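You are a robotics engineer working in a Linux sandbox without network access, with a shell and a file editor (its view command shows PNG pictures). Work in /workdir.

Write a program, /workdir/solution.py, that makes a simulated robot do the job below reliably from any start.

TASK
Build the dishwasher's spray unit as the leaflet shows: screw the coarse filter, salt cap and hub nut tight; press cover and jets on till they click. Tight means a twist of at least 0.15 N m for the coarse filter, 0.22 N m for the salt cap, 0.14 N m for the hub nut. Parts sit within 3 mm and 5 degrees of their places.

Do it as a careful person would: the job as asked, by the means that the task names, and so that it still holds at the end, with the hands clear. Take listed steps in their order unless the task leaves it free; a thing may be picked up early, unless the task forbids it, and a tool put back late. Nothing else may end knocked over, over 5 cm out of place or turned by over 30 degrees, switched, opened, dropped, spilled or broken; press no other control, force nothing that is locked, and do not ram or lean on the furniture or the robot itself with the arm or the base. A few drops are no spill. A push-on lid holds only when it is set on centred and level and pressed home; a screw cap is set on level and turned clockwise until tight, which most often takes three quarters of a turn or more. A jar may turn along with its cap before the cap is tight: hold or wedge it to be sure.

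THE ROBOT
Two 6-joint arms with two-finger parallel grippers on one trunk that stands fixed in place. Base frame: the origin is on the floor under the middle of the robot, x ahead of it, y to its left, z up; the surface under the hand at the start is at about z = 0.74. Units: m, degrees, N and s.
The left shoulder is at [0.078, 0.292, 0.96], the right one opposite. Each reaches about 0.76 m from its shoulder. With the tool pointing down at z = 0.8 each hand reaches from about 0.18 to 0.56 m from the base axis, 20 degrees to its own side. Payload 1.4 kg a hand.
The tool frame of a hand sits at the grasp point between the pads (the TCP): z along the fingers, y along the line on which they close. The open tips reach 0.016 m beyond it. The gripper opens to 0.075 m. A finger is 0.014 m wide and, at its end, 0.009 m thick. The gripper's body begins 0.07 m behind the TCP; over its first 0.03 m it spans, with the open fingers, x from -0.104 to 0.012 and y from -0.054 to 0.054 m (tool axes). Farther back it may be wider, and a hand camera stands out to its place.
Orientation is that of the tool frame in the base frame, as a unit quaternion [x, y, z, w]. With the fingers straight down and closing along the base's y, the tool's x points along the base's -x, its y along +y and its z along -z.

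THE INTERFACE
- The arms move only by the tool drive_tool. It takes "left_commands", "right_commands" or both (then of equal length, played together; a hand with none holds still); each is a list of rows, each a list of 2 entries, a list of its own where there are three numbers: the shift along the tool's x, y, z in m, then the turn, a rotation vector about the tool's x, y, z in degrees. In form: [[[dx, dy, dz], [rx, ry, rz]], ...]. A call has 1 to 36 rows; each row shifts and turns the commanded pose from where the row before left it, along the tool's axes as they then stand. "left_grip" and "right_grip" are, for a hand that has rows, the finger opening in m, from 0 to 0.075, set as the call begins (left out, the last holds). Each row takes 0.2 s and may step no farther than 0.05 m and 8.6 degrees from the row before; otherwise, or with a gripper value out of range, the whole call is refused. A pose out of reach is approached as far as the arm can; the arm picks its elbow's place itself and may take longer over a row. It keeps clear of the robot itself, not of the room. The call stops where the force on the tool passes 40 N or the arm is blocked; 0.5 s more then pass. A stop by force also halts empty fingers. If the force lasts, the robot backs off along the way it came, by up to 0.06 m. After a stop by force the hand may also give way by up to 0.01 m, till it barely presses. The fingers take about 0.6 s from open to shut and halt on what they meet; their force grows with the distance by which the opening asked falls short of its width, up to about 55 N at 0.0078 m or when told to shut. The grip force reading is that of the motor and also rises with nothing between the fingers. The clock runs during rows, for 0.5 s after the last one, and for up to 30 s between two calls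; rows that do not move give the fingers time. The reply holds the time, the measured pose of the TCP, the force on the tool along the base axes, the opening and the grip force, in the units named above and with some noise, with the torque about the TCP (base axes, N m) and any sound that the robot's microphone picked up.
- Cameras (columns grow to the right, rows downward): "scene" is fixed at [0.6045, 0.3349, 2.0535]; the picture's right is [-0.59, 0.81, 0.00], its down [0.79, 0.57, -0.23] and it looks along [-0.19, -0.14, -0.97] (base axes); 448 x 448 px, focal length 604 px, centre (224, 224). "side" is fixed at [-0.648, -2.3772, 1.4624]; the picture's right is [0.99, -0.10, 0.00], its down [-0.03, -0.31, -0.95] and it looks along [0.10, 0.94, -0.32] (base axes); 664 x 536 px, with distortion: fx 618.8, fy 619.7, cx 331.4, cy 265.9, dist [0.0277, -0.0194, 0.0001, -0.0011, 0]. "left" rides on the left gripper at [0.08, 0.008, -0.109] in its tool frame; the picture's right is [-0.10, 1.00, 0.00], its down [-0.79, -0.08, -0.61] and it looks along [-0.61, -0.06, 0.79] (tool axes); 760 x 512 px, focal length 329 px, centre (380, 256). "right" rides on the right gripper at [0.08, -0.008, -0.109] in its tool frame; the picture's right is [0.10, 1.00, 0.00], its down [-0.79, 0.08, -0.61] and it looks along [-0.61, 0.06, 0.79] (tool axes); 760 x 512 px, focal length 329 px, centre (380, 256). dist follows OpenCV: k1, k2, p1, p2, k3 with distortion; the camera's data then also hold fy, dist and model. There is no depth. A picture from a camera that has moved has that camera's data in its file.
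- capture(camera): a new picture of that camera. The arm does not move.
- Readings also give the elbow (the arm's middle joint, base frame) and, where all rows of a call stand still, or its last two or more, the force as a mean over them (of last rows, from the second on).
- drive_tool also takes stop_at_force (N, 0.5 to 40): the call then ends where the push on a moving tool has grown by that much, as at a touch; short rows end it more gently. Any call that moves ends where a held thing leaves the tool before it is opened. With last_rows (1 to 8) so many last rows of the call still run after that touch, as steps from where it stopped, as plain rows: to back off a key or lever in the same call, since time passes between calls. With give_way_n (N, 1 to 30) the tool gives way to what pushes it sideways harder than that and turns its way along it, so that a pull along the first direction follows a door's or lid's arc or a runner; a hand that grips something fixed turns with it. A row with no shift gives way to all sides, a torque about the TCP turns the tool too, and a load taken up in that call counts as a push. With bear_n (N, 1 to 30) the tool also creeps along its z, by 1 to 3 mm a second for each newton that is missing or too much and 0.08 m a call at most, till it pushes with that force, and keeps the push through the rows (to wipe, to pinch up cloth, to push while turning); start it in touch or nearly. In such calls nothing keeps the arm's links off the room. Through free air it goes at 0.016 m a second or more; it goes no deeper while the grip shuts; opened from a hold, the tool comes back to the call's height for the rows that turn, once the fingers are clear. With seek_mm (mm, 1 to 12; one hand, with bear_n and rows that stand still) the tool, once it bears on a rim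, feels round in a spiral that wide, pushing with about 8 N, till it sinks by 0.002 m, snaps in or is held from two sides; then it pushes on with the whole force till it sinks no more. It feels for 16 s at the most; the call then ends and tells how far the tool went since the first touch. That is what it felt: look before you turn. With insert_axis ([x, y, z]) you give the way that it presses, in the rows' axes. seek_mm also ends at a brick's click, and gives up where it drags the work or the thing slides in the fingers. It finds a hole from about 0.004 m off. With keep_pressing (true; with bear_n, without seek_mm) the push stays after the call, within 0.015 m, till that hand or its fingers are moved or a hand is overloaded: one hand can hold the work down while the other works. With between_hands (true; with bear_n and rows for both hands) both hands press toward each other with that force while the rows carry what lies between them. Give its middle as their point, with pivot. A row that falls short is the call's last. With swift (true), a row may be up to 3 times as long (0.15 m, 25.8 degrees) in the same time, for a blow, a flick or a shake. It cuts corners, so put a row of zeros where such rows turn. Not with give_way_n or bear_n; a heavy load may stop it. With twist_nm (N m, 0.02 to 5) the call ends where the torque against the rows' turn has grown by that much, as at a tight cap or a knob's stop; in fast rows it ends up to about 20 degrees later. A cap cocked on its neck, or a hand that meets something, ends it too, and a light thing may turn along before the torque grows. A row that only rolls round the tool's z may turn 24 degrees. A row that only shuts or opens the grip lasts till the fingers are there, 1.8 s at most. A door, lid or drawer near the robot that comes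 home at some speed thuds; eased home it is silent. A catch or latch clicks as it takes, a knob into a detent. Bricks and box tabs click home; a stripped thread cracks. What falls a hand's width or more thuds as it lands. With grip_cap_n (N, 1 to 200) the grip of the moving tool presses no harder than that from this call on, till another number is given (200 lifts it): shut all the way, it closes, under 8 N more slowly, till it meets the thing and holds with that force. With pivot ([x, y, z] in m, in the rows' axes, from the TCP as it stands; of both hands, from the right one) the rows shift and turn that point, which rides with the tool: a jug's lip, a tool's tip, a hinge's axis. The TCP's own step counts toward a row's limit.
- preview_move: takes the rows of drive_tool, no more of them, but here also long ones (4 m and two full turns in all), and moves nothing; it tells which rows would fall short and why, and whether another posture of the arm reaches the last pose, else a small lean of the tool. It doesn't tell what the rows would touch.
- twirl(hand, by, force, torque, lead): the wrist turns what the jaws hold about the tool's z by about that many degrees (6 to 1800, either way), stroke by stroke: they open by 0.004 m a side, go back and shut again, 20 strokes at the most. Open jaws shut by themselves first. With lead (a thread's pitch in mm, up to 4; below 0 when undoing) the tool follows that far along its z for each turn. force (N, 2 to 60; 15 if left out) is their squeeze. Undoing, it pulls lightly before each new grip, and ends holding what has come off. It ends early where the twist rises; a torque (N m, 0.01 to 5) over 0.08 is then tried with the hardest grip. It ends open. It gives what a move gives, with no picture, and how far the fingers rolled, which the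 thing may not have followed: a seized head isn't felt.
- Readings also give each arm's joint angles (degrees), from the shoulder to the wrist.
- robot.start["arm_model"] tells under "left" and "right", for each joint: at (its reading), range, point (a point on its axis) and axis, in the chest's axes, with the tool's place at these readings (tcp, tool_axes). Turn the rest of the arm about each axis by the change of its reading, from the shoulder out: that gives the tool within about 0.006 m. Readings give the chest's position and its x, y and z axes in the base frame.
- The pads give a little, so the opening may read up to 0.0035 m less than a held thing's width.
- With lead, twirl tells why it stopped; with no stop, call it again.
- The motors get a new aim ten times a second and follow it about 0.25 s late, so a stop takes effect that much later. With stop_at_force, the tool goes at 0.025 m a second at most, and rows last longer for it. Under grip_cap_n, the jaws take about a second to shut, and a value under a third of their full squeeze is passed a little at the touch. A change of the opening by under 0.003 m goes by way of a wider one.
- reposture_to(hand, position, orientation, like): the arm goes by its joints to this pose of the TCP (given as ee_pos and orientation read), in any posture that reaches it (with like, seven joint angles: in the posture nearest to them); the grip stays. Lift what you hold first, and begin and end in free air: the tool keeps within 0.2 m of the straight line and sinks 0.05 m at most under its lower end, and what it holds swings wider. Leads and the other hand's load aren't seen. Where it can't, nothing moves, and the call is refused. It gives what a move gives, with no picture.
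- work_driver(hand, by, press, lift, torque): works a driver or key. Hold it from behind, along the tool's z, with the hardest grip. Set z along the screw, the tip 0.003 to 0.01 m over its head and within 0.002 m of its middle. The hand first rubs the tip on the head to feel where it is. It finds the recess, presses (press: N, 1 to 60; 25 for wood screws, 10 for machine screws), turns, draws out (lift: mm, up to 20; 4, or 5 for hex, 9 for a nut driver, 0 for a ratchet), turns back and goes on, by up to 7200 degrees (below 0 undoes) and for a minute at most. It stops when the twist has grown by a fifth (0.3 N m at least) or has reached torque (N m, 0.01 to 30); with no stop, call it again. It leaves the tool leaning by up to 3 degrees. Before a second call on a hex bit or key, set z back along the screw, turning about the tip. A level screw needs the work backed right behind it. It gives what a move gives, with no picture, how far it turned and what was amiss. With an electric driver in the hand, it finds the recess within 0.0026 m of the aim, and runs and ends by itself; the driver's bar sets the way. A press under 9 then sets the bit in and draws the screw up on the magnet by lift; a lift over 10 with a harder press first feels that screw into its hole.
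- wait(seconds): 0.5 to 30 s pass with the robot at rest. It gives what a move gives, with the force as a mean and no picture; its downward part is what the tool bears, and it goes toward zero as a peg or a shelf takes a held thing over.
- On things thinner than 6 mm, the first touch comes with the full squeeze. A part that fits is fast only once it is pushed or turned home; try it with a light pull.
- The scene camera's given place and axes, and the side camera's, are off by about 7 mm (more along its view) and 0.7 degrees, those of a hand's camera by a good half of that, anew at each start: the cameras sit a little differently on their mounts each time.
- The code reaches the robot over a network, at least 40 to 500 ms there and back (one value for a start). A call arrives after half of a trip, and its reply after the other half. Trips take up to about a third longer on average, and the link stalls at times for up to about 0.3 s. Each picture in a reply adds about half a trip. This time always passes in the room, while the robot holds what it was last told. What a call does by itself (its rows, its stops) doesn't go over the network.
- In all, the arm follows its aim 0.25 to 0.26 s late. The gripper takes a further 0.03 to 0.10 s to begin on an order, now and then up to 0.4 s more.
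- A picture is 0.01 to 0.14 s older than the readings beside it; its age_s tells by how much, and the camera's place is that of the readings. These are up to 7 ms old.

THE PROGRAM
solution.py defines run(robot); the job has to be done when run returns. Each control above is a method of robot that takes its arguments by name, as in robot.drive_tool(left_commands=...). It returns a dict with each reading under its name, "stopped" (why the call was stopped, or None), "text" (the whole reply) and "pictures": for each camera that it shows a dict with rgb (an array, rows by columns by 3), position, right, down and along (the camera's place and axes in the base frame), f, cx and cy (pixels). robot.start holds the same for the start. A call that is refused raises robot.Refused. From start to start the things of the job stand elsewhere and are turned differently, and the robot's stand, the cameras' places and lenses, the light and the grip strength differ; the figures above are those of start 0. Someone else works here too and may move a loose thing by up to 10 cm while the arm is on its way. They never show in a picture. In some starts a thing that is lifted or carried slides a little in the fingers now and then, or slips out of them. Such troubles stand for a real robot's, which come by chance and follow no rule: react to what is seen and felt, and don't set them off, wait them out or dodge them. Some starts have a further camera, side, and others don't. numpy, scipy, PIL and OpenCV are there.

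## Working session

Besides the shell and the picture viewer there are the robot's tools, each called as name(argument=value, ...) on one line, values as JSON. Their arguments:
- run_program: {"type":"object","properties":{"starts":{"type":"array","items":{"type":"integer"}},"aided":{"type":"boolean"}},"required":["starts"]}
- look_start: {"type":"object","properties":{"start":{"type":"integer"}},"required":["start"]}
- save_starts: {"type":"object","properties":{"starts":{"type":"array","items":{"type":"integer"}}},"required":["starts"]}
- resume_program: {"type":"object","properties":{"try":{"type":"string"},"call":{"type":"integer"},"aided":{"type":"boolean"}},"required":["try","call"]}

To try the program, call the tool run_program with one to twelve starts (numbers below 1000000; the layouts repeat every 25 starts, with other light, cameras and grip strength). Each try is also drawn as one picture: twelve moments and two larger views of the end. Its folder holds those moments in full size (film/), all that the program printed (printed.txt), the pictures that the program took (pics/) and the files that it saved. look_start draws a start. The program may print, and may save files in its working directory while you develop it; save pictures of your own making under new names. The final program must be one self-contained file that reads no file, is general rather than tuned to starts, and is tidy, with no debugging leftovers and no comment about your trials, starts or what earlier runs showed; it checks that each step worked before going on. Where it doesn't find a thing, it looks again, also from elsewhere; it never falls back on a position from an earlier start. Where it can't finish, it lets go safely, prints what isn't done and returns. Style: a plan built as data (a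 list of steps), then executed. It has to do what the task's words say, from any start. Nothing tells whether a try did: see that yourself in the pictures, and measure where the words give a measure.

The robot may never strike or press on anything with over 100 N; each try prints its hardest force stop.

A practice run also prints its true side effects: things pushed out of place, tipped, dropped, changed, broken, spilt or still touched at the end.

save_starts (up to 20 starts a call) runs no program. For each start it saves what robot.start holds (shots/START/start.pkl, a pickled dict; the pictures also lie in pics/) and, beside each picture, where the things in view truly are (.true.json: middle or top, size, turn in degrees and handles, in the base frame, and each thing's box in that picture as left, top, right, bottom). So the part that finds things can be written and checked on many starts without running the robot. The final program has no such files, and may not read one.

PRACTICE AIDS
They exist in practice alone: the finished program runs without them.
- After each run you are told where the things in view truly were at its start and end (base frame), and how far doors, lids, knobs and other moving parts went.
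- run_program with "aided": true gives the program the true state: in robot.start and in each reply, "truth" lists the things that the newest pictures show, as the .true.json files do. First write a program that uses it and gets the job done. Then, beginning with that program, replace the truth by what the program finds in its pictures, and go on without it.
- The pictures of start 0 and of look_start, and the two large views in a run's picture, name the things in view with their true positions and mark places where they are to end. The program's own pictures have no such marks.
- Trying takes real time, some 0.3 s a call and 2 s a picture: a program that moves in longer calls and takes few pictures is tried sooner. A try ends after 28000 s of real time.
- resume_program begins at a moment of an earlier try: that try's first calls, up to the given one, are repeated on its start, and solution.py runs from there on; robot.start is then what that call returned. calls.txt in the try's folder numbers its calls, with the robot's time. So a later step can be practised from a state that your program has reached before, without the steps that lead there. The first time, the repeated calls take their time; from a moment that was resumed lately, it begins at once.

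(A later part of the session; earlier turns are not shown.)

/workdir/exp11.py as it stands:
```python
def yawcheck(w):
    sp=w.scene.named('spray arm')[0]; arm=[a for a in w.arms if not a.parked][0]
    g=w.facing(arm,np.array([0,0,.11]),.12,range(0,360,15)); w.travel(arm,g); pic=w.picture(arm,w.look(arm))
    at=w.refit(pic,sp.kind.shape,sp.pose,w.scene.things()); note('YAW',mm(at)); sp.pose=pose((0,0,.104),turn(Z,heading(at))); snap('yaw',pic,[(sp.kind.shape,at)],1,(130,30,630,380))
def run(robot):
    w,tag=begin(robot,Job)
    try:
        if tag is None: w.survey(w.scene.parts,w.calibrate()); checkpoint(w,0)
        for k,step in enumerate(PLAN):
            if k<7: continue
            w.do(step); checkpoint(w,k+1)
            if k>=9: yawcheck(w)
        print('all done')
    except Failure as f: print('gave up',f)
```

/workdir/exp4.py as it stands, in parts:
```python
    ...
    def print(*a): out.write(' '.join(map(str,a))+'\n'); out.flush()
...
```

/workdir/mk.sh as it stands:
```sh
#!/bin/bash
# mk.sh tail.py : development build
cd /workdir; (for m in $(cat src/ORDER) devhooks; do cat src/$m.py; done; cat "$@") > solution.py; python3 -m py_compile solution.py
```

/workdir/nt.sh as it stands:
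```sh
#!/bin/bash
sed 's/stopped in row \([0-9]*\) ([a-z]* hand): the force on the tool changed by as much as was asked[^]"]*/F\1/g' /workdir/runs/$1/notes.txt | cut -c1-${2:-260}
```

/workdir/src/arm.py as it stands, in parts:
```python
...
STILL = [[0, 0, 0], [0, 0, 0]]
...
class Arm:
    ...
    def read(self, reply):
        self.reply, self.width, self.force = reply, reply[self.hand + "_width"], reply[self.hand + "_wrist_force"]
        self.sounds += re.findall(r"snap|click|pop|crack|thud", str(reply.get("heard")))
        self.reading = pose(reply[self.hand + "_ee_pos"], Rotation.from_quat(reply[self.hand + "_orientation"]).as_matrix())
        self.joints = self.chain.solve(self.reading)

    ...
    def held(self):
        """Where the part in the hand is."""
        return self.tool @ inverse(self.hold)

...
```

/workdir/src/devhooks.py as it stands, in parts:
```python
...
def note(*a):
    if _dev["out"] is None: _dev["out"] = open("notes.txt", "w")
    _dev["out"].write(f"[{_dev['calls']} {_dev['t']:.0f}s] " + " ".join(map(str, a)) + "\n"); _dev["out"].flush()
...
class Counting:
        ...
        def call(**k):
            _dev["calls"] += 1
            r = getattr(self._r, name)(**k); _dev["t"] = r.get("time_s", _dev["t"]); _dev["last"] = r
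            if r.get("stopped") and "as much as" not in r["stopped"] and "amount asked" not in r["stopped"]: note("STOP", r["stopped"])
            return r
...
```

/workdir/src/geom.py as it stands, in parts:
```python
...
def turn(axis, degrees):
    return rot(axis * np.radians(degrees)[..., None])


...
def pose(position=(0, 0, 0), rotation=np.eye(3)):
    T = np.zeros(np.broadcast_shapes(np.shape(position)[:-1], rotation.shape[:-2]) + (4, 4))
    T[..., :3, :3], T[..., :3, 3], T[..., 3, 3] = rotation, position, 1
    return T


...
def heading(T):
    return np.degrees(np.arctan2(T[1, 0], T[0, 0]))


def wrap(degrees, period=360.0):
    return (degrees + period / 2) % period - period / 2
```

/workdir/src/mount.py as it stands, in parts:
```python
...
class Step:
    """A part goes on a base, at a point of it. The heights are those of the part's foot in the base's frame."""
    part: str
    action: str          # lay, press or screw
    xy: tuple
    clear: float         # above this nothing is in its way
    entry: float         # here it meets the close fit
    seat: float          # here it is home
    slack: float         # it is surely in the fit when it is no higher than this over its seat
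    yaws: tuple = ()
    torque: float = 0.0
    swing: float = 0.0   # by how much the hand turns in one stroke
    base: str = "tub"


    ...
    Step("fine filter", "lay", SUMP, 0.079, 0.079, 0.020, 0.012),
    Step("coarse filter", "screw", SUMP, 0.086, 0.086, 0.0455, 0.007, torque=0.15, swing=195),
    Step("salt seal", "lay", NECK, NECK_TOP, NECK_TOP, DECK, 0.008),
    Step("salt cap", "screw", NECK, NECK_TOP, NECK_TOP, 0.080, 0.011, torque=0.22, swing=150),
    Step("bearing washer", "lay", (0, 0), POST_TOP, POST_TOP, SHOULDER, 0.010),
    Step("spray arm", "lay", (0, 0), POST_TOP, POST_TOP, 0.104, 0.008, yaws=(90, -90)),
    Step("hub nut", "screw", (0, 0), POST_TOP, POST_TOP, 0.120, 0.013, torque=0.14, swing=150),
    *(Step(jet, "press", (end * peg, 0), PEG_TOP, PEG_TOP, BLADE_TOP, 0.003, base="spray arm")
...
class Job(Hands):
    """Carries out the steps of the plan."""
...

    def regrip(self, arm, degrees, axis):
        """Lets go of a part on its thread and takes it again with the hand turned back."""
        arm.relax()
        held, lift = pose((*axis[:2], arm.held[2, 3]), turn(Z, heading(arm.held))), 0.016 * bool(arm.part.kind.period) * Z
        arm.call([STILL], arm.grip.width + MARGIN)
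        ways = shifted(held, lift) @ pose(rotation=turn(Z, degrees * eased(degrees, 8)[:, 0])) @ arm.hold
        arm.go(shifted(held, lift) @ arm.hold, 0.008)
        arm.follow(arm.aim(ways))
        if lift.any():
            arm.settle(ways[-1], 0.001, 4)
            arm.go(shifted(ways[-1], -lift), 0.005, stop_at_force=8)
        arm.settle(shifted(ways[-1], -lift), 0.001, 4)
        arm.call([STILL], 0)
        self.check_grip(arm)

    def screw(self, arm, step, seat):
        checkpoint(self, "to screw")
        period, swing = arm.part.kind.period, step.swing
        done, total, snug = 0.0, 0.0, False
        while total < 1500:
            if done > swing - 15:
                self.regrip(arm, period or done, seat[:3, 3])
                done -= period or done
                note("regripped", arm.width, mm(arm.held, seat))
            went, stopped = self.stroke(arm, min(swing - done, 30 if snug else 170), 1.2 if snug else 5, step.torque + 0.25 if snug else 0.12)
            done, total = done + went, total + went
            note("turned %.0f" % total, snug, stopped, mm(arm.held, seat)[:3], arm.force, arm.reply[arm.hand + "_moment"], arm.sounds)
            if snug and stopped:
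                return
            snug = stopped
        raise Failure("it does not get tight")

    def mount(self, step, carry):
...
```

```bash
cd /workdir; for r in 15 13 14; do echo; ./nt.sh 028_start$r 170 | sed -n '/hub nut True/,$p' | grep -v "look\|located\|down \|shut \|lifted" | head -42; done
```

```text
[116 253s] ===== hub nut True 2.5 left [ -81.5 -180.9    0.    -0.    -0.  -110.2] [  0.   0. 123.   0.   0.  30.]
[137 298s] in hand 0.94 31 [-0.6  0.  -0.8 -0.  -0.4  0. ]
[137 298s] base 0.93 136 [ 0.7  0.1 -0.4 -0.   0.   0. ]
[147 309s] presented [-0.7 -0.9 13.2 -0.2 -0.   0.1]
[148 311s] lowered 8 ["F6"] [-0.9 -0.6 12.  -0.3 -0.2  0.2] [-0.6, -0.2, -1.2]
[148 311s] checkpoint to screw
[149 318s] turned 150 False False [-1.1 -1.7 11.9] [2.0, -2.8, 1.8] [0.17, 0.17, 0.06] []
[154 329s] regripped 0.0317 [-1.2 -0.8 11.4 -0.1 -0.   0.5]
[155 341s] turned 300 False False [-0.5 -1.1 11. ] [1.7, -2.0, 4.6] [-0.02, 0.0, 0.05] []
[161 352s] regripped 0.0319 [ 0.2  0.1 10.   0.   0.1  0.5]
[162 362s] turned 450 False False [-0.8 -1.5  9.6] [1.2, -1.6, 2.0] [0.13, 0.01, 0.07] []
[168 374s] regripped 0.032 [0.8 0.1 8.8 0.  0.  0.7]
[169 384s] turned 600 False False [-1.7 -3.1  8.3] [-0.1, -2.0, 3.3] [0.0, -0.01, 0.07] []
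[174 395s] regripped 0.0314 [0.  0.2 6.6 0.1 0.4 0.9]
[175 406s] turned 749 False False [-1.3 -2.4  6.3] [0.1, -1.2, 2.7] [-0.1, 0.01, 0.02] []
[180 417s] regripped 0.0317 [-0.4 -1.   6.6 -0.2 -0.2  1.2]
[181 428s] turned 899 False False [-1.3 -2.1  5.7] [-0.1, -0.6, 3.4] [-0.15, -0.17, 0.07] []
[189 441s] regripped 0.0322 [-0.2  0.3  5.7  0.2  0.2  1.4]
[190 451s] turned 1048 False False [-1.  -1.8  5.5] [1.0, -1.1, 2.0] [0.1, 0.1, 0.06] []
[195 462s] regripped 0.0316 [-0.7  0.2  4.  -0.  -0.1  1.5]
[196 470s] turned 1198 False False [-0.3 -0.9  3.5] [0.2, -1.6, 2.3] [0.0, -0.19, 0.03] []
[202 482s] regripped 0.0322 [-0.6 -0.1  1.6  0.2  0.3  1.9]
[203 493s] turned 1348 False False [-1.  -2.1  0.8] [2.5, -1.8, 3.6] [0.14, 0.31, 0.05] []
[208 504s] regripped 0.0318 [-0.2 -0.   1.9 -0.1  0.2  1.8]
[209 514s] turned 1498 False False [-1.1 -1.6  1. ] [0.3, -1.4, 4.6] [-0.05, 0.03, 0.05] []
[215 526s] regripped 0.0316 [-0.2  0.1  1.5  0.2  0.3  1.8]
[216 536s] turned 1648 False False [-0.8 -1.4  0.9] [3.0, -2.9, 3.7] [0.03, 0.2, 0.1] []
[216 536s] FAILURE it does not get tight
[219 543s] STOP stopped in row 4 (left hand): the held thing left the tool; the commanded pose is now the measured one

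[114 234s] ===== hub nut True 2.3 left [  19.2 -200.3    0.     0.     0.   -39.5] [  0.   0. 123.   0.   0.  40.]
[135 269s] in hand 0.97 33 [-0.6  0.1 -0.2 -0.  -0.2 -0. ]
[135 269s] base 0.95 141 [ 0.   0.  -0.2  0.  -0.1  0. ]
[136 272s] presented [ 0.1 -0.1 13.8 -0.3  0.5  0.1]
[137 274s] lowered 8 ["F6"] [-0.2  0.1 12.2 -0.3  0.5  0.1] [-1.2, 0.5, 2.1]
[137 274s] checkpoint to screw
[138 286s] turned 150 False False [ 0.2 -1.2 11.3] [-0.2, 0.9, 3.1] [-0.15, 0.14, 0.02] []
[143 297s] regripped 0.0317 [-0.5  0.2 10.4  0.1 -0.  -0.3]
[144 307s] turned 300 False False [ 0.3 -0.8  9.4] [2.6, -2.9, 2.6] [0.23, 0.29, 0.08] []
[150 318s] regripped 0.0321 [-0.2  0.4  9.3  0.1  0.2 -0.2]
[151 329s] turned 449 False False [ 0.2 -1.3  7.9] [1.2, -1.0, 3.9] [-0.06, 0.06, 0.06] []
[157 340s] regripped 0.0316 [ 0.2  0.5  8.5 -0.1 -0.1 -0.1]
[158 352s] turned 599 False False [ 0.2 -1.2  7.3] [-0.4, -1.9, 4.6] [0.0, 0.01, 0.07] []
[163 362s] regripped 0.0318 [-0.1  0.3  8.2  0.1  0.1 -0.5]
[164 372s] turned 749 False False [ 0.3 -1.   6.7] [0.0, -2.0, 2.9] [0.05, 0.18, 0.09] []
[168 381s] regripped 0.032 [-0.2  0.2  5.   0.1  0.4 -0.4]
[169 392s] turned 899 False False [ 0.2 -1.6  4.1] [0.1, -0.5, 3.1] [-0.01, 0.08, 0.02] []
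[175 404s] regripped 0.0317 [-0.2  0.1  4.4 -0.1  0.1 -0.2]
[176 413s] turned 1049 False False [ 0.5 -0.8  3. ] [-0.3, -1.3, 4.8] [0.06, 0.09, 0.06] []
[182 424s] regripped 0.0318 [-0.7 -0.1  2.9 -0.2  0.2 -0.4]
[183 435s] turned 1199 False False [ 0.4 -0.6  1.9] [0.9, -1.4, 3.8] [0.09, 0.28, 0.05] []
[188 445s] regripped 0.0316 [ 0.3  0.5  2.2  0.5 -0.1 -0.3]
[189 455s] turned 1349 False False [ 0.1 -1.8  0.7] [-0.1, -1.0, 3.9] [0.07, 0.01, 0.07] []
[194 465s] regripped 0.0318 [-0.1  0.3  1.4 -0.1 -0.1 -0.3]
[195 476s] turned 1498 False False [-0.1 -1.9  0.4] [1.3, -2.0, 5.0] [-0.02, 0.25, 0.07] []
[200 487s] regripped 0.032 [-0.7 -0.1  0.3  0.1  0.1 -0.4]
[201 496s] turned 1648 False False [ 0.  -1.6 -1. ] [-0.2, 0.1, 2.1] [-0.03, -0.01, -0.04] []
[201 496s] FAILURE it does not get tight
[202 500s] STOP stopped in row 12 (left hand): the held thing left the tool; the commanded pose is now the measured one

[115 245s] ===== hub nut True 2.3 left [ -80.8 -161.1    0.     0.     0.   -60.3] [  0.   0. 123.   0.   0.  40.]
[131 281s] in hand 0.83 30 [ 1.9  0.2  1.  -0.  -0.2  0. ]
[131 281s] base 0.88 128 [ 0.9  0.7 -0.3 -0.2  0.   0.1]
[134 285s] presented [-0.2  0.2 14.8 -0.1  0.2  0.2]
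[135 287s] lowered 8 ["F6"] [-1.9 -1.1 14.6 -0.3  0.6  0.1] [-0.7, 0.4, -0.7]
[136 305s] sought ['the left tool went since the first touch: [0.0001, 0.0, -0.0022]'] [-2.1 -3.6 10.7  0.   0.9 -0.1] [-2.0, 3.4, 7.8]
[138 308s] lowered 12 ["F8"] [-2.8 -2.9 12.4  0.1  1.1  0.1] [0.1, 0.0, 0.6]
[138 308s] checkpoint to screw
[139 317s] turned 150 False False [-0.7 -1.9 11.7] [2.4, -0.5, 3.0] [0.01, 0.38, 0.02] []
[143 327s] regripped 0.032 [-0.4 -0.  10.1  0.  -0.1  0.6]
[144 336s] turned 299 False False [-0.8 -2.   9.6] [0.2, -1.6, 2.7] [-0.04, -0.02, 0.09] []
[150 348s] regripped 0.0317 [ 0.2 -0.4  8.9  0.2  0.1  0.6]
[151 358s] turned 449 False False [-1.  -3.   8.1] [0.8, -0.8, 3.4] [0.02, 0.09, 0.07] []
[157 369s] regripped 0.0318 [-0.4  0.2  8.8  0.1  0.   0.9]
[158 377s] turned 600 False False [-1.6 -3.2  7.8] [-1.3, 0.8, 1.3] [0.05, 0.34, 0.03] []
[162 387s] regripped 0.0323 [-0.2 -0.3  7.2  0.3 -0.1  1.1]
[163 396s] turned 750 False False [-0.6 -1.9  6. ] [-3.3, 0.6, 1.2] [-0.03, 0.02, 0.03] []
[170 408s] regripped 0.0318 [0.3 0.4 7.4 0.3 0.1 1.2]
[171 415s] turned 899 False False [-0.6 -2.2  6.5] [-2.2, -0.2, 1.3] [-0.07, 0.06, 0.06] []
[176 426s] regripped 0.0316 [-0.5  0.   4.7 -0.   0.1  1.3]
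[177 435s] turned 1049 False False [-0.4 -2.3  3.8] [0.7, -1.2, 1.9] [-0.1, -0.09, 0.05] []
[182 446s] regripped 0.032 [-0.2 -0.   2.6  0.  -0.1  1.4]
[183 455s] turned 1199 False False [-0.5 -1.4  1.2] [-4.0, 0.7, 0.8] [-0.01, 0.07, 0.06] []
[187 465s] regripped 0.0318 [ 0.1 -0.  -0.3  0.5  0.3  1.3]
[188 476s] turned 1349 False False [-0.2 -1.9 -1.4] [-2.7, -1.3, 1.8] [0.05, 0.0, 0.1] []
[192 486s] regripped 0.032 [-0.1 -0.2 -2.2 -0.   0.1  1.2]
[193 492s] turned 1422 False True [-1.  -1.9 -2.4] [-0.5, 1.8, -0.3] [-0.09, 0.13, -0.02] []
[194 499s] turned 1450 True False [-0.6 -3.4 -2.4] [3.7, -2.7, 3.6] [-0.11, 0.14, 0.17] []
[195 504s] turned 1499 False False [-1.1 -2.8 -3.3] [-1.3, -0.9, 4.6] [-0.02, -0.13, 0.19] []
[200 514s] regripped 0.0319 [ 0.1 -0.2 -2.3 -0.4 -0.   0.9]
[201 521s] turned 1580 False True [ 0.  -3.  -2.2] [-0.3, 0.4, -0.9] [0.01, -0.06, -0.04] []
[201 521s] FAILURE it does not get tight
[203 526s] STOP stopped in row 2 (left hand): the force on the tool passed its limit at 40 N (the readings are from after the stop); the commanded pose is now the measure
```

```bash
cd /workdir; for r in 15 13 14; do ./nt.sh 028_start$r 170 | grep "=====.*hub nut\|aside"; done;  ./nt.sh 028_start7 170 | tail -3; python3 - <<'EOF'
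import cv2,glob
fs=[sorted(glob.glob(f'/workdir/runs/028_start{r}/film/*')) for r in (15,13,14)]; print([f.split('/')[-1] for f in fs[0]])
EOF
```

```text
[98 213s] ===== hub nut False 7.8 right [ -87.  -317.7    0.    -0.    -0.    10. ] [ -80. -180.    0.    0.    0.  -40.]
[113 249s] aside ["F7"] [-1.5 -0.9  0.5 -0.2  0.1 -0.2]
[116 253s] ===== hub nut True 2.5 left [ -81.5 -180.9    0.    -0.    -0.  -110.2] [  0.   0. 123.   0.   0.  30.]
[93 192s] ===== hub nut False 6.8 right [ 145.3 -342.9    0.     0.    -0.    20. ] [  20. -200.    0.    0.    0.  -20.]
[111 230s] aside ["F7"] [-0.8 -0.3 -0.1 -0.2  0.1  0.5]
[114 234s] ===== hub nut True 2.3 left [  19.2 -200.3    0.     0.     0.   -39.5] [  0.   0. 123.   0.   0.  40.]
[84 188s] ===== hub nut False 7.1 right [ 118.8 -310.6    0.    -0.    -0.    90. ] [ -80. -160.    0.    0.    0.  -60.]
[112 241s] aside ["F6"] [-0.8 -1.1 -1.1 -0.3 -0.2 -0.3]
[115 245s] ===== hub nut True 2.3 left [ -80.8 -161.1    0.     0.     0.   -60.3] [  0.   0. 123.   0.   0.  40.]
[106 196s] FAILURE no hand can take it
[106 196s] FAILURE no hand can take it
[106 196s] FAILURE no hand can take it
['00_0s.png', '01_29s.png', '02_51s.png', '03_100s.png', '04_125s.png', '05_162s.png', '06_196s.png', '07_249s.png', '08_297s.png', '09_384s.png', '10_451s.png', '11_543s.png']
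```

View /workdir/runs/028_start13/film.png

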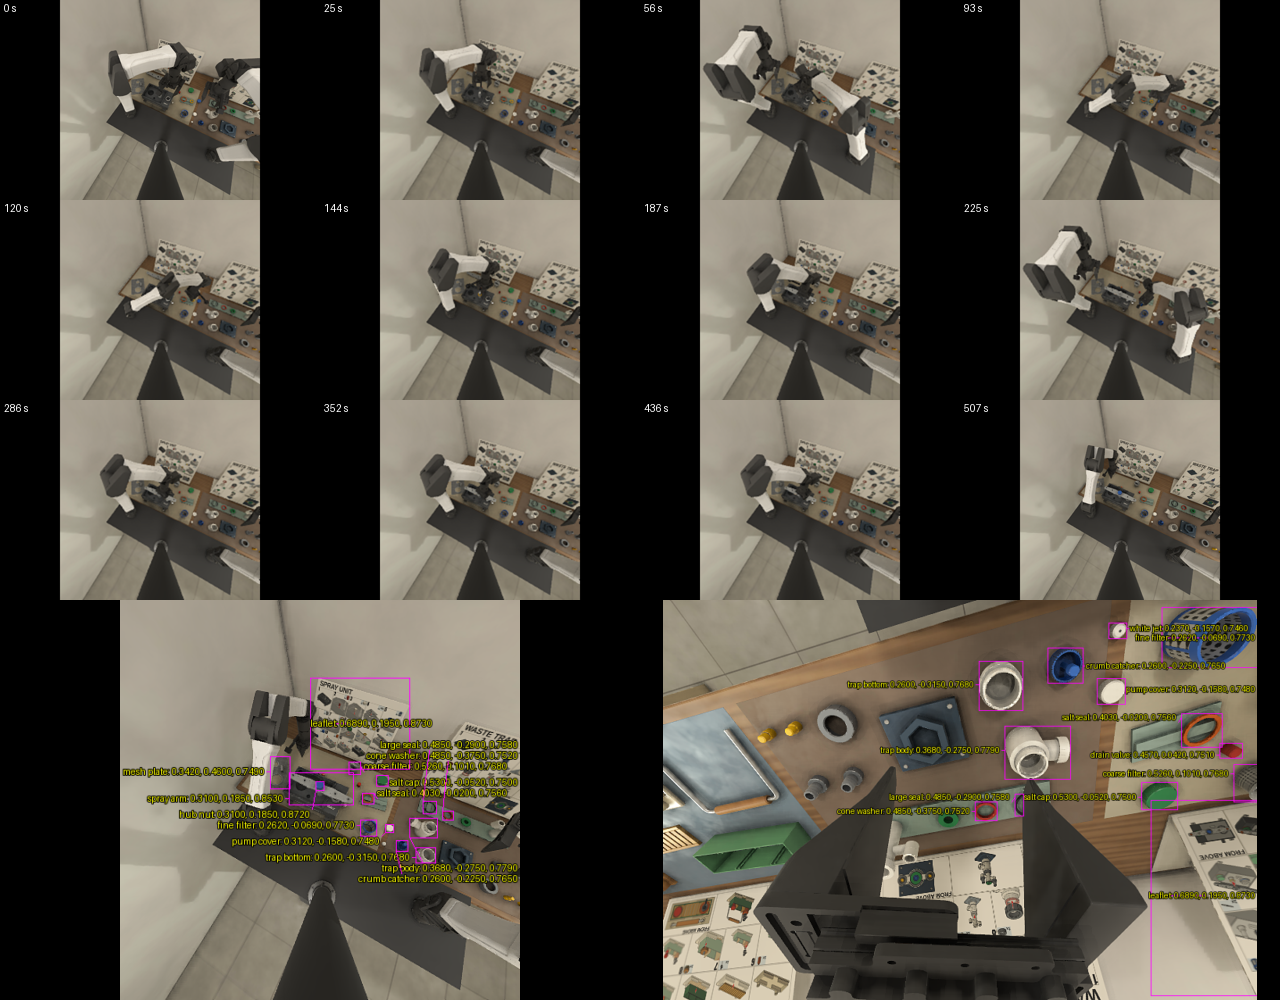

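```bash
cd /workdir; python3 - <<'EOF'
s=open('src/mount.py').read()
s=s.replace("    swing: float = 0.0 ","    pitch: float = 0.0\n    swing: float = 0.0 ")
s=s.replace('torque=0.15, swing=195','torque=0.15, pitch=0.004, swing=195').replace('torque=0.22, swing','torque=0.22, pitch=0.003, swing').replace('torque=0.14, swing=150','torque=0.14, pitch=0.002, swing=195')
s=s.replace("def regrip(self, arm, degrees, axis):","def regrip(self, arm, degrees, foot):").replace("pose((*axis[:2], arm.held[2, 3]), turn(Z, heading(arm.held)))","pose(foot, turn(Z, heading(arm.held)))")
s=s.replace('''        while total < 1500:
''','''        rise = np.clip(arm.held[2, 3] - seat[2, 3], 0, step.slack)
        while total < 360 * (step.slack / step.pitch + 1):
''').replace("self.regrip(arm, period or done, seat[:3, 3])","self.regrip(arm, period or done, seat[:3, 3] + max(0.001, rise - step.pitch * total / 360) * Z)")
s=s.replace("min(swing - done, 30 if snug else 170), 1.2 if snug else 5,","min(swing - done, 30 if snug else 200), 1.2 if snug else 6,")
open('src/mount.py','w').write(s)
EOF
python3 - <<'EOF'
s=open('/workdir/exp11.py').read()
s=s.replace("def run(robot):",'''_screw=Job.screw
def screw2(self,arm,step,seat):
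    _screw(self,arm,step,seat)
    if self.robot.start["left_ee_pos"][0]*1e4%2<1: return
    tot=0
    for k in range(8):
        h=heading(arm.tool)
        arm.call([[[0,0,0],[0,0,1.5]]]*2+[STILL]*2)
        tot-=wrap(heading(arm.tool)-h)
        note('more %d cmd %.1f'%(3*k+3,tot),arm.reply[arm.hand+'_moment'],arm.force,arm.sounds)
        if 'crack' in arm.sounds: break
    arm.call([[[0,0,0],[0,0,-3]]]*2)
Job.screw=screw2
def run(robot):''')
open('/workdir/exp11.py','w').write(s)
EOF
./mk.sh exp11.py; cat an8.py
```

```text
from dev import *

class R: pass
def setup(s):
    r=R(); r.start=pickle.load(open(f'shots/{s}/start.pkl','rb')); tub,parts=layout(s)
    if tub is None: return None
    arms=[Arm(r,h) for h in('left','right')]
    for a in arms: a.calibrate(a.errors,tub)
    S=Scene(inverse(tub))
    for n,T in parts:
        free=[p for p in S.named(n) if p.pose is None]
        if free: free[0].pose=inverse(tub)@T
    return arms,S
if __name__=='__main__':
  for s in range(25):
    x=setup(s)
    if x is None: continue
    arms,S=x; row=[]; t=time.process_time()
    for p in S.parts:
        if p.pose is None or not p.kind.grips: continue
        o=[]
        for a in arms:
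            for gi,g in enumerate(p.kind.grips):
                places=p.pose@YAWS if not g.yaws else p.pose[None]
                for tilt in(0,-10,-20,10,20,30,40):
                    for yaw in g.yaws or(0,):
                        for aside in(0,.004):
                            c=pick_costs(a,p.kind,places,g,hold_for(g,yaw,tilt,aside),S.things()).min(); o.append((c+abs(tilt)/10+aside*500+gi,a.hand[0],tilt,gi,aside))
        c=min(o)
        if c[0]>5 or c[2]: row.append('%s %.0f %s t%d g%d a%d'%(p.kind.name.split()[0],c[0],c[1],c[2],c[3],c[4]*1000))
    print(s,'%.0fs'%(time.process_time()-t),'; '.join(row),flush=True)
```

run_program(starts=[15,13,14,18,19])

```text
start 15: the program ran to its end; ended at 960 s after 424 calls; force stops 0; side effects: none; picture: runs/029_start15/film.png
truly, at the start (base frame, m): drain valve middle [0.311, -0.047, 0.751], turned 142.0 degrees; mesh plate middle [0.389, 0.33, 0.749], turned -100.0 degrees; fine filter middle [0.536, 0.007, 0.773], turned 128.0 degrees; salt seal middle [0.406, -0.124, 0.756], turned -97.0 degrees; bearing washer middle [0.397, -0.197, 0.757], turned -97.0 degrees; spray arm middle [0.602, 0.298, 0.749], turned 111.0 degrees; pump cover middle [0.613, 0.066, 0.748], turned 4.0 degrees; coarse filter middle [0.532, -0.112, 0.768], turned 28.0 degrees; salt cap middle [0.587, -0.276, 0.75], turned -132.0 degrees; hub nut middle [0.323, -0.23, 0.749], turned -61.0 degrees; orange jet middle [0.448, -0.055, 0.748], turned -4.0 degrees; orange jet middle [0.325, -0.157, 0.748], turned -33.0 degrees; white jet middle [0.499, -0.276, 0.746], turned -166.0 degrees; white jet middle [0.372, -0.281, 0.746], turned -82.0 degrees; crumb catcher middle [0.36, -0.325, 0.765], turned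 -90.0 degrees; washer rest middle [0.402, -0.156, 0.747], turned -97.0 degrees
truly, at the end (base frame, m): drain valve middle [0.311, -0.047, 0.751], turned 142.0 degrees; mesh plate middle [0.389, 0.33, 0.749], turned -100.0 degrees; fine filter middle [0.536, 0.007, 0.773], turned 128.0 degrees; salt seal middle [0.406, -0.124, 0.756], turned -97.0 degrees; bearing washer middle [0.41, 0.084, 0.841], turned 113.0 degrees; spray arm middle [0.41, 0.084, 0.853], turned -112.0 degrees; pump cover middle [0.613, 0.066, 0.748], turned 4.0 degrees; coarse filter middle [0.532, -0.112, 0.768], turned 28.0 degrees; salt cap middle [0.587, -0.276, 0.75], turned -132.0 degrees; hub nut middle [0.41, 0.085, 0.87], turned -139.0 degrees; orange jet middle [0.36, -0.036, 0.864], turned 116.0 degrees; orange jet middle [0.459, 0.204, 0.864], turned 130.0 degrees; white jet middle [0.437, 0.151, 0.863], turned -29.0 degrees; white jet middle [0.382, 0.018, 0.862], turned -175.0 degrees; trap bottom middle [0.36, -0.415, 0.768], turned -78.0 degrees; crumb catcher middle [0.36, -0.325, 0.765], turned -90.0 degrees
all done

start 13: the program ran to its end; ended at 727 s after 334 calls; force stops 0; side effects: none; picture: runs/029_start13/film.png
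truly, at the start (base frame, m): drain valve middle [0.457, 0.042, 0.751], turned -80.0 degrees; mesh plate middle [0.342, 0.46, 0.749], turned 35.0 degrees; fine filter middle [0.262, -0.069, 0.773], turned 166.0 degrees; salt seal middle [0.403, -0.02, 0.756], turned -83.0 degrees; bearing washer middle [0.413, -0.094, 0.757], turned -83.0 degrees; spray arm middle [0.532, 0.318, 0.749], turned -92.0 degrees; pump cover middle [0.312, -0.158, 0.748], turned 102.0 degrees; coarse filter middle [0.526, 0.101, 0.768], turned -104.0 degrees; salt cap middle [0.53, -0.052, 0.75], turned 69.0 degrees; hub nut middle [0.452, -0.157, 0.749], turned 7.0 degrees; orange jet middle [0.434, 0.228, 0.748], turned -180.0 degrees; white jet middle [0.327, 0.062, 0.746], turned -46.0 degrees; white jet middle [0.237, -0.157, 0.746], turned 15.0 degrees; crumb catcher middle [0.26, -0.225, 0.765], turned -90.0 degrees; trap body middle [0.368, -0.275, 0.779], turned 80.0 degrees; washer rest middle [0.407, -0.052, 0.747], turned -83.0 degrees
truly, at the end (base frame, m): drain valve middle [0.457, 0.042, 0.751], turned -80.0 degrees; mesh plate middle [0.342, 0.46, 0.749], turned 35.0 degrees; fine filter middle [0.262, -0.069, 0.773], turned 166.0 degrees; salt seal middle [0.404, -0.02, 0.756], turned -84.0 degrees; spray arm middle [0.31, 0.185, 0.853], turned -80.0 degrees; pump cover middle [0.312, -0.158, 0.748], turned 102.0 degrees; coarse filter middle [0.526, 0.101, 0.768], turned -104.0 degrees; salt cap middle [0.53, -0.052, 0.75], turned 69.0 degrees; hub nut middle [0.31, 0.185, 0.87], turned -120.0 degrees; white jet middle [0.237, -0.157, 0.746], turned 15.0 degrees; trap bottom middle [0.26, -0.315, 0.768], turned -78.0 degrees; trap body middle [0.368, -0.275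, 0.779], turned 80.0 degrees; crumb catcher middle [0.26, -0.225, 0.765], turned -90.0 degrees; washer rest middle [0.408, -0.052, 0.747], turned -84.0 degrees; cone washer middle [0.485, -0.375, 0.752], turned -90.0 degrees; large seal middle [0.485, -0.29, 0.758], turned -90.0 degrees
gave up white jet: no hand can take it

start 14: the program ran to its end; ended at 937 s after 457 calls; force stops 0; side effects: none; picture: runs/029_start14/film.png
truly, at the start (base frame, m): drain valve middle [0.313, -0.086, 0.751], turned 138.0 degrees; mesh plate middle [0.375, 0.411, 0.749], turned -84.0 degrees; fine filter middle [0.541, 0.175, 0.773], turned -139.0 degrees; salt seal middle [0.438, -0.034, 0.756], turned -97.0 degrees; bearing washer middle [0.43, -0.108, 0.757], turned -97.0 degrees; spray arm middle [0.529, 0.388, 0.749], turned 104.0 degrees; pump cover middle [0.558, 0.086, 0.748], turned 140.0 degrees; coarse filter middle [0.62, -0.007, 0.768], turned 144.0 degrees; salt cap middle [0.647, -0.15, 0.75], turned -8.0 degrees; hub nut middle [0.528, -0.175, 0.749], turned 8.0 degrees; orange jet middle [0.617, -0.221, 0.748], turned 105.0 degrees; orange jet middle [0.326, 0.103, 0.748], turned -60.0 degrees; white jet middle [0.503, -0.044, 0.746], turned 87.0 degrees; white jet middle [0.5, -0.128, 0.746], turned 19.0 degrees; crumb catcher middle [0.36, -0.275, 0.765], turned -90.0 degrees; washer rest middle [0.434, -0.066, 0.747], turned -97.0 degrees
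truly, at the end (base frame, m): drain valve middle [0.313, -0.086, 0.751], turned 138.0 degrees; mesh plate middle [0.375, 0.411, 0.749], turned -84.0 degrees; fine filter middle [0.541, 0.175, 0.773], turned -139.0 degrees; salt seal middle [0.436, -0.035, 0.756], turned -96.0 degrees; bearing washer middle [0.41, 0.135, 0.841], turned 114.0 degrees; spray arm middle [0.41, 0.135, 0.853], turned 126.0 degrees; pump cover middle [0.558, 0.086, 0.748], turned 140.0 degrees; coarse filter middle [0.62, -0.007, 0.768], turned 144.0 degrees; salt cap middle [0.647, -0.15, 0.75], turned -8.0 degrees; hub nut middle [0.41, 0.135, 0.87], turned 155.0 degrees; orange jet middle [0.487, 0.031, 0.864], turned 127.0 degrees; orange jet middle [0.333, 0.24, 0.864], turned 127.0 degrees; white jet middle [0.367, 0.193, 0.862], turned -123.0 degrees; white jet middle [0.453, 0.077, 0.863], turned -111.0 degrees; washer rest middle [0.432, -0.067, 0.747], turned -96.0 degrees; crumb catcher middle [0.36, -0.275, 0.765], turned -90.0 degrees
all done

start 18: the program ran to its end; ended at 1154 s after 456 calls; force stops 1, the hardest at 40 N; side effects: none; picture: runs/029_start18/film.png
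truly, at the start (base frame, m): drain valve middle [0.429, 0.164, 0.751], turned -24.0 degrees; mesh plate middle [0.298, 0.351, 0.749], turned -66.0 degrees; fine filter middle [0.435, 0.088, 0.773], turned 54.0 degrees; salt seal middle [0.362, -0.157, 0.756], turned -101.0 degrees; bearing washer middle [0.349, -0.23, 0.757], turned -101.0 degrees; spray arm middle [0.484, 0.298, 0.749], turned -91.0 degrees; pump cover middle [0.446, -0.01, 0.748], turned 131.0 degrees; coarse filter middle [0.484, -0.093, 0.768], turned 94.0 degrees; salt cap middle [0.509, -0.271, 0.75], turned 10.0 degrees; hub nut middle [0.233, -0.237, 0.749], turned 171.0 degrees; orange jet middle [0.273, -0.034, 0.748], turned 160.0 degrees; orange jet middle [0.427, -0.104, 0.748], turned -117.0 degrees; white jet middle [0.492, -0.174, 0.746], turned -150.0 degrees; white jet middle [0.531, -0.163, 0.746], turned 15.0 degrees; washer rest middle [0.356, -0.189, 0.747], turned -101.0 degrees; crumb catcher middle [0.26, -0.325, 0.765], turned -90.0 degrees
truly, at the end (base frame, m): mesh plate middle [0.298, 0.351, 0.749], turned -66.0 degrees; fine filter middle [0.435, 0.088, 0.773], turned 54.0 degrees; salt seal middle [0.362, -0.157, 0.756], turned -101.0 degrees; bearing washer middle [0.31, 0.085, 0.841], turned 4.0 degrees; spray arm middle [0.31, 0.086, 0.853], turned 83.0 degrees; pump cover middle [0.446, -0.01, 0.748], turned 131.0 degrees; coarse filter middle [0.484, -0.093, 0.768], turned 94.0 degrees; salt cap middle [0.509, -0.271, 0.75], turned 10.0 degrees; orange jet middle [0.273, -0.034, 0.748], turned 160.0 degrees; orange jet middle [0.427, -0.104, 0.748], turned -117.0 degrees; white jet middle [0.492, -0.174, 0.746], turned -150.0 degrees; white jet middle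 [0.531, -0.163, 0.746], turned 15.0 degrees; washer rest middle [0.356, -0.189, 0.747], turned -101.0 degrees; crumb catcher middle [0.26, -0.325, 0.765], turned -90.0 degrees; trap bottom middle [0.26, -0.415, 0.768], turned -78.0 degrees; trap body middle [0.368, -0.375, 0.779], turned 80.0 degrees
gave up hub nut: it is nowhere to be seen

start 19: the program ran to its end; ended at 176 s after 75 calls; force stops 0; side effects: none; picture: runs/029_start19/film.png
truly, at the start (base frame, m): drain valve middle [0.449, -0.129, 0.751], turned 71.0 degrees; mesh plate middle [0.449, 0.465, 0.749], turned 134.0 degrees; fine filter middle [0.539, 0.199, 0.773], turned 4.0 degrees; salt seal middle [0.416, 0.01, 0.756], turned -108.0 degrees; bearing washer middle [0.393, -0.06, 0.757], turned -108.0 degrees; spray arm middle [0.627, 0.4, 0.749], turned -85.0 degrees; pump cover middle [0.316, -0.035, 0.748], turned 31.0 degrees; coarse filter middle [0.613, 0.024, 0.768], turned -46.0 degrees; salt cap middle [0.576, -0.089, 0.75], turned 31.0 degrees; hub nut middle [0.385, -0.125, 0.749], turned 16.0 degrees; orange jet middle [0.308, 0.223, 0.748], turned 172.0 degrees; orange jet middle [0.331, -0.17, 0.748], turned 90.0 degrees; white jet middle [0.286, 0.054, 0.746], turned 91.0 degrees; white jet middle [0.488, -0.129, 0.746], turned -6.0 degrees; trap bottom middle [0.36, -0.315, 0.768], turned -78.0 degrees; washer rest middle [0.406, -0.02, 0.747], turned -108.0 degrees
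truly, at the end (base frame, m): drain valve middle [0.449, -0.129, 0.751], turned 71.0 degrees; mesh plate middle [0.449, 0.465, 0.749], turned 134.0 degrees; fine filter middle [0.539, 0.199, 0.773], turned 4.0 degrees; salt seal middle [0.416, 0.01, 0.756], turned -109.0 degrees; bearing washer middle [0.409, 0.185, 0.841], turned -158.0 degrees; spray arm middle [0.627, 0.4, 0.749], turned -85.0 degrees; pump cover middle [0.316, -0.035, 0.748], turned 31.0 degrees; coarse filter middle [0.613, 0.024, 0.768], turned -46.0 degrees; salt cap middle [0.576, -0.089, 0.75], turned 31.0 degrees; hub nut middle [0.385, -0.125, 0.749], turned 16.0 degrees; orange jet middle [0.331, -0.17, 0.748], turned 90.0 degrees; white jet middle [0.286, 0.054, 0.746], turned 91.0 degrees; white jet middle [0.488, -0.129, 0.746], turned -6.0 degrees; washer rest middle [0.406, -0.02, 0.747], turned -109.0 degrees; trap bottom middle [0.36, -0.315, 0.768], turned -78.0 degrees; crumb catcher middle [0.36, -0.225, 0.765], turned -90.0 degrees
gave up spray arm: no hand can take it
```

```bash
cd /workdir; for r in 15 14; do echo; ./nt.sh 029_start$r 130 | sed -n '/turned 1[6-9]/,$p' | grep -v "look\|located\|down \|shut \|lifted\|checkpoint\|in hand\|aside\|False.*\[ *-\?[0-9]*\. " | head -75; done
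```

```text
[157 345s] regripped 0.0315 [-0.8 -1.6  9.6  0.2  0.  -0.1]
[158 357s] turned 389 False False [-0.4 -0.7  8.5] [2.4, -2.5, 4.5] [0.13, 0.19, 0.09] []
[165 371s] regripped 0.0319 [-0.5 -0.5  9.6  0.2  0.2  0.1]
[166 381s] turned 584 False False [ 0.1 -0.1  8.5] [-0.8, -0.4, 2.1] [-0.01, 0.01, 0.05] []
[171 393s] regripped 0.0322 [0.  0.4 6.9 0.2 0.  0.4]
[172 403s] turned 779 False False [-0.7 -1.4  5.9] [4.0, -3.5, 2.0] [0.22, 0.39, 0.08] []
[179 417s] regripped 0.0319 [-0.2  0.6  6.7  0.1 -0.3  0.5]
[180 428s] turned 975 False False [-1.3 -1.5  6. ] [2.2, -3.2, 4.3] [0.1, 0.23, 0.02] []
[188 442s] regripped 0.0319 [-0.3  0.3  5.1  0.3  0.2  0.7]
[189 454s] turned 1169 False False [-0.9 -1.5  4.7] [1.6, -2.6, 4.2] [0.29, 0.47, 0.07] []
[197 469s] regripped 0.0319 [-0.3  0.4  4.6  0.1  0.1  0.7]
[198 480s] turned 1364 False False [-1.4 -1.9  3.7] [0.1, -1.2, 4.1] [-0.02, 0.13, 0.04] []
[204 493s] regripped 0.0318 [ 0.1  0.8  2.  -0.   0.   0.7]
[205 504s] turned 1559 False False [-0.6 -1.   1.2] [0.1, -0.1, 2.8] [-0.04, -0.01, -0.01] []
[210 517s] regripped 0.0318 [ 0.5  1.2  1.5  0.3 -0.2  0.7]
[211 529s] turned 1753 False False [-1.3 -1.6  0.4] [-3.1, 0.5, 3.0] [0.03, 0.09, 0.09] []
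[217 542s] regripped 0.0321 [0.3 0.7 0.  0.3 0.1 0.8]
[218 549s] turned 1833 False True [ 1.8 -1.4 -0.2] [-3.0, 1.4, 0.9] [-0.06, -0.02, -0.05] []
[219 556s] turned 1862 True False [ 0.7 -4.1 -0.2] [3.5, -3.3, 2.3] [-0.03, 0.12, 0.18] []
[220 563s] turned 1948 False False [-1.7 -2.6 -0.2] [1.6, -2.6, 4.1] [0.0, 0.0, 0.27] []
[230 579s] regripped 0.0319 [0.3 0.3 1.3 0.2 0.  0.4]
[231 582s] turned 1982 False True [ 0.2 -0.9  1.1] [-0.4, -0.6, 0.7] [-0.06, -0.04, -0.11] []
[232 589s] turned 2001 True True [ 0.  -2.   1.1] [2.1, -1.1, -0.4] [-0.04, 0.0, -0.18] []
[237 594s] base 0.70 102 [-0.3 -0.1  0.1 -0.1  0.  -0. ]
[237 594s] mounted 0.95 63 [-0.7 -0.3  1.3  0.3 -0.  -0. ] []
[240 603s] base 0.99 153 [ -0.3  -0.5   1.3   0.2  -0.2 -23.2]
[240 603s] YAW [  -0.3   -0.5  105.3    0.4    0.  -113.4]
[240 603s] ===== orange jet True 3.7 right [  38.5 -140.9    0.     0.     0.   -80. ] [ -51.6 -119.3  120.     0.     0.    36.6]
[256 647s] base 1.00 54 [-0.5  0.2  0.3  0.   0.1  0.3]
[266 658s] presented [-1.  -0.5  6.3 -0.3  0.1  0.1]
[268 661s] lowered 8 [] [-0.3 -0.8 -3.5  0.1 -0.1 -0.1] [-1.9, -2.0, 1.2]
[271 667s] pressed 15 [] [-0.7 -0.  -6.9  0.8 -0.8 -0. ] [-3.0, -1.1, 1.1]
[276 672s] base 0.97 33 [ 0.1 -0.5  0.4 -0.   0.  -1.8]
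[276 672s] mounted 1.00 48 [-2.6  1.1 -1.6 -0.1 -0.2 -0. ] ['snap']
[279 680s] base 0.99 150 [-0.9  0.3  0.4  0.2  0.2 -1.6]
[279 680s] YAW [  -0.9    0.3  104.4   -0.1    0.3 -114.7]
[279 680s] ===== orange jet True 2.9 left [ -84.5 -241.8    0.     0.    -0.  -170. ] [ 54.3 118.1 120.    0.    0.  -14.7]
[306 734s] base 0.93 96 [ 0.5  1.1 -0.3  0.1  0.2 -0.1]
[316 746s] presented [-0.2  0.3  7.4  0.2  0.1  0.2]
[318 750s] lowered 8 [] [ 0.3 -1.5 -3.1 -0.4 -0.3  0.1] [0.4, 0.0, 1.6]
[319 752s] pressed 15 ['heard: snap', "F11"] [-1.3 -1.5 -6.2 -0.7 -0.8  0.2] [-1.7, 0.5, 1.5]
[324 758s] base 0.91 93 [-1.  -0.7  0.1  0.1  0.1  0.4]
[324 758s] mounted 1.00 70 [ 0.4 -0.2 -0.5  0.7 -0.6  0. ] ['snap']
[327 767s] base 0.97 131 [-0.9 -1.1  0.7  0.1 -0.2  0.3]
[327 767s] YAW [  -0.9   -1.1  104.7    0.3    0.  -114.4]
[327 767s] ===== white jet True 2.4 right [ -37.4 -368.    -0.    -0.    -0.    50. ] [-29.8 -65.6 120.    0.    0.  -44.4]
[346 808s] base 0.90 113 [-0.8 -0.2  0.   0.2  0.1  0.1]
[349 812s] presented [-0.1 -0.   6.8  0.1  0.1  0.1]
[350 814s] lowered 8 ["F8"] [-0.3 -0.2  1.4  0.4 -0.4 -0.4] [-1.2, -1.4, -0.4]
[352 819s] pressed 15 [] [-0.7  0.7 -3.   1.2 -0.1 -0.4] [-2.2, -2.1, 1.3]
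[358 826s] base 0.94 114 [-0.2 -0.2  0.   0.2  0.1 -0.4]
[358 826s] mounted 0.90 63 [ 0.2  0.2 -0.5 -0.  -0.  -0. ] ['snap']
[361 833s] base 0.98 111 [-0.9  0.6  0.4  0.2  0.1 -0.3]
[361 833s] YAW [  -0.9    0.6  104.4    0.1    0.2 -114.5]
[383 872s] ===== white jet True 2.4 left [ -81.1 -221.4    0.    -0.    -0.  -160.1] [ 29.9  65.5 120.    0.    0.  -24.5]
[403 926s] base 0.87 96 [ 0.4  0.6 -0.3 -0.   0.1 -0. ]
[413 937s] presented [ 0.9 -0.5  7.5 -0.2 -0.1 -0.2]
[414 939s] lowered 8 ["F7"] [ 0.9 -1.   2.9 -0.4 -0.3 -0.2] [2.4, -0.7, 0.3]
[415 942s] pressed 15 ['heard: snap', "F13"] [-1.5 -1.3 -4.  -0.6 -0.4 -0.1] [0.1, 0.5, 2.1]
[421 949s] base 0.88 106 [-0.9 -1.2  0.7  0.2 -0.   2.1]
[421 949s] mounted 0.91 64 [ 0.3 -0.3 -0.2  0.3 -0.4 -0. ] ['snap']
[424 960s] base 0.97 98 [-0.6 -0.9  1.   0.2 -0.1  2. ]
[424 960s] YAW [  -0.6   -0.9  105.     0.2    0.1 -112.5]

[153 317s] turned 195 False False [-0.5 -1.4 10.3] [4.0, -2.1, 2.7] [0.0, 0.29, 0.04] []
[160 330s] regripped 0.0321 [-0.   0.6  7.8  0.3  0.   0.3]
[161 340s] turned 390 False False [-2.1 -3.5  6.8] [2.2, -2.0, 2.8] [0.09, 0.33, 0.05] []
[167 353s] regripped 0.032 [-0.6 -0.6  8.5  0.3 -0.1  0.4]
[168 364s] turned 585 False False [-1.3 -2.4  7.6] [-0.2, -0.1, 2.4] [-0.16, -0.09, 0.06] []
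[176 378s] regripped 0.0317 [0.3 0.8 7.4 0.2 0.1 0.5]
[177 385s] turned 780 False False [-2.1 -3.6  5.9] [0.4, -1.4, 3.8] [-0.06, 0.28, 0.06] []
[184 399s] regripped 0.032 [0.3 1.6 5.7 0.3 0.  0.9]
[191 420s] regripped 0.0323 [-0.1  0.5  4.6 -0.1 -0.1  0.9]
[192 431s] turned 1170 False False [-1.5 -2.4  3.5] [0.9, -1.8, 4.2] [-0.1, 0.21, 0.07] []
[199 445s] regripped 0.0315 [-0.3 -0.4  5.7  0.1 -0.4  0.7]
[200 453s] turned 1365 False False [-1.5 -2.4  5. ] [2.1, -2.0, 2.9] [0.05, 0.31, 0.06] []
[206 466s] regripped 0.032 [-0.   0.2  1.6  0.3  0.2  0.9]
[207 477s] turned 1561 False False [-1.6 -3.1 -0.2] [1.1, -1.1, 3.4] [0.05, 0.29, 0.05] []
[216 492s] regripped 0.032 [-0.1  0.   4.5  0.4 -0.2  1.1]
[217 500s] turned 1755 False False [-1.4 -2.1  3.6] [1.9, -3.1, 2.8] [0.0, 0.05, 0.08] []
[223 512s] regripped 0.0317 [-0.1  0.3  0.9  0.1 -0.2  1.3]
[224 521s] turned 1950 False False [-1.8 -2.9 -0.2] [1.5, -1.6, 2.8] [0.09, 0.34, 0.1] []
[229 533s] regripped 0.032 [-0.4 -0.6  0.4 -0.1 -0.1  1.7]
[230 535s] turned 1983 False True [-0.7 -2.2  0.3] [1.9, -0.5, 1.6] [-0.01, 0.03, -0.18] []
[231 542s] turned 1998 True True [-0.8 -2.9  0.2] [1.2, -1.3, 1.2] [-0.06, 0.0, -0.05] []
[232 543s] more 3 cmd 0.5 [-0.03, 0.05, 0.36] [0.5, -0.4, -0.6] []
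[233 545s] more 6 cmd 2.4 [0.14, 0.07, 0.5] [0.1, 0.4, -0.1] []
[234 546s] more 9 cmd 5.6 [0.2, 0.15, 0.4] [-1.1, 0.1, 0.3] []
[235 548s] more 12 cmd 9.2 [-0.07, 0.02, 0.32] [-1.2, 0.4, 0.0] []
[236 549s] more 15 cmd 12.4 [0.22, 0.05, 0.22] [0.0, -1.1, 0.2] []
[237 551s] more 18 cmd 14.4 [0.32, 0.2, 0.45] [-0.9, -0.1, 0.0] []
[238 552s] more 21 cmd 16.5 [0.17, 0.12, 0.57] [0.0, -0.6, -0.1] []
[239 554s] more 24 cmd 19.1 [-0.05, 0.0, 0.66] [-1.9, 0.6, 0.0] []
[246 561s] base 0.70 105 [0.1 0.7 0.1 0.  0.1 0.1]
[246 561s] mounted 1.00 66 [-0.3  0.1  1.8  0.2 -0.1 -0. ] []
[249 569s] base 0.90 156 [-0.6 -1.   0.9  0.  -0.2 33.7]
[249 569s] YAW [ -0.6  -1.  104.9  -0.2  -0.2 123.7]
[280 638s] ===== orange jet True 1.9 left [ -60.2 -159.8    0.     0.     0.   -49.9] [-72.2 108.1 120.    0.    0.  -16.3]
[303 676s] base 0.97 57 [-0.7 -0.1  0.3  0.   0.1  0.2]
[306 680s] presented [-0.  -0.1  8.1 -0.2 -0.1  0. ]
[307 683s] lowered 8 ["F10"] [-0.1  0.  -4.1 -0.4 -0.3  0.1] [-1.0, 0.6, 1.4]
[308 686s] pressed 15 ['heard: snap', "F11"] [-0.4  0.3 -7.4 -0.5 -0.5  0.1] [-2.2, 0.3, 1.5]
[313 691s] base 0.98 51 [-0.3  0.3  0.6  0.   0.1  1.5]
[313 691s] mounted 1.00 70 [-0.1 -0.3 -1.1 -0.2 -0.  -0. ] ['snap']
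[316 698s] base 0.88 140 [-0.3 -1.   0.3  0.  -0.1  1.3]
[316 698s] YAW [ -0.3  -1.  104.3  -0.1  -0.1 125.2]
[316 698s] ===== orange jet True 6.6 right [ 207.1 -358.1    0.     0.     0.    10. ] [  75.  -106.2  120.     0.     0.    35.2]
[338 737s] base 0.80 99 [ 0.3 -0.1 -0.1  0.1 -0.1  0.2]
[349 749s] presented [ 1.6  0.8 11.7  0.3 -0.2 -0.1]
[350 751s] lowered 8 ["F6"] [ 2.   0.2  1.8 -0.1 -0.1 -0.1] [0.0, -0.7, -0.5]
[352 755s] pressed 15 [] [ 8.8  5.6 -3.4  1.8 -2.5 -0.2] [-0.9, -1.6, 1.6]
[357 764s] pressed 20 [] [15.8 13.  -7.1  3.2 -4.1  0. ] [-1.9, -2.4, 2.1]
[362 769s] base 0.82 93 [ 0.6 -1.4  0.   0.1 -0.  -2. ]
[362 769s] mounted 1.00 56 [ 1.   1.1 -0.8 -1.1 -1.  -0. ] ['snap']
[365 774s] base 0.88 135 [-1.7 -0.2  0.1  0.1 -0.  -1.6]
[365 774s] YAW [ -1.7  -0.2 104.1   0.1  -0.1 123.8]
[365 774s] ===== white jet True 5.9 left [  93.8 -180.3    0.     0.     0.  -160. ] [-40.1  59.8 120.    0.    0.  -16.2]
[399 833s] base 0.97 71 [-1.   1.4  0.6  0.2  0.2  0.1]
[409 843s] presented [-1.1  1.   6.5  0.1  0.3  0. ]
[410 846s] lowered 8 ["F9"] [ 0.3 -0.3 -0.9 -0.2 -0.2  0. ] [-0.3, 0.6, 1.5]
[411 849s] pressed 15 ['heard: snap', "F12"] [-0.6 -0.8 -3.7 -0.3 -0.2  0.1] [0.2, -0.5, 1.5]
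[416 854s] base 0.97 71 [-1.   0.8  0.9  0.1  0.1  0.2]
[416 854s] mounted 0.83 58 [-0.1 -0.   0.  -0.6 -0.1 -0. ] ['snap']
[419 861s] base 0.84 102 [-0.3 -0.8  0.5 -0.1 -0.1 -0.1]
[419 861s] YAW [ -0.3  -0.8 104.5  -0.2   0.  123.8]
[419 861s] ===== white jet True 5.8 right [  91.2 -264.3    0.     0.    -0.   -70. ] [ 40.  -59.9 120.    0.    0.  163.8]
[438 905s] base 0.97 75 [ 0.7 -0.4  0.5 -0.  -0.1  0.2]
[443 912s] presented [-0.   0.1  7.4  0.1  0.  -0.1]
[444 913s] lowered 8 ["F5"] [ 1.2 -0.7  1.7 -0.3 -0.1 -0.2] [-0.3, -1.3, 0.2]
[447 919s] pressed 15 [] [ 5.3  2.8 -4.4  0.7 -2.1 -0. ] [-3.7, -3.5, 0.4]
[454 926s] base 0.97 75 [ 1.5 -0.7  0.4  0.1 -0.   2.3]
[454 926s] mounted 0.91 60 [-0.2  0.2  0.3 -0.9  0.1 -0. ] ['snap']
[457 937s] base 0.83 94 [ 0.3 -1.3 -0.1  0.1 -0.   2.2]
[457 937s] YAW [  0.3  -1.3 103.9   0.1  -0.1 126.2]
```

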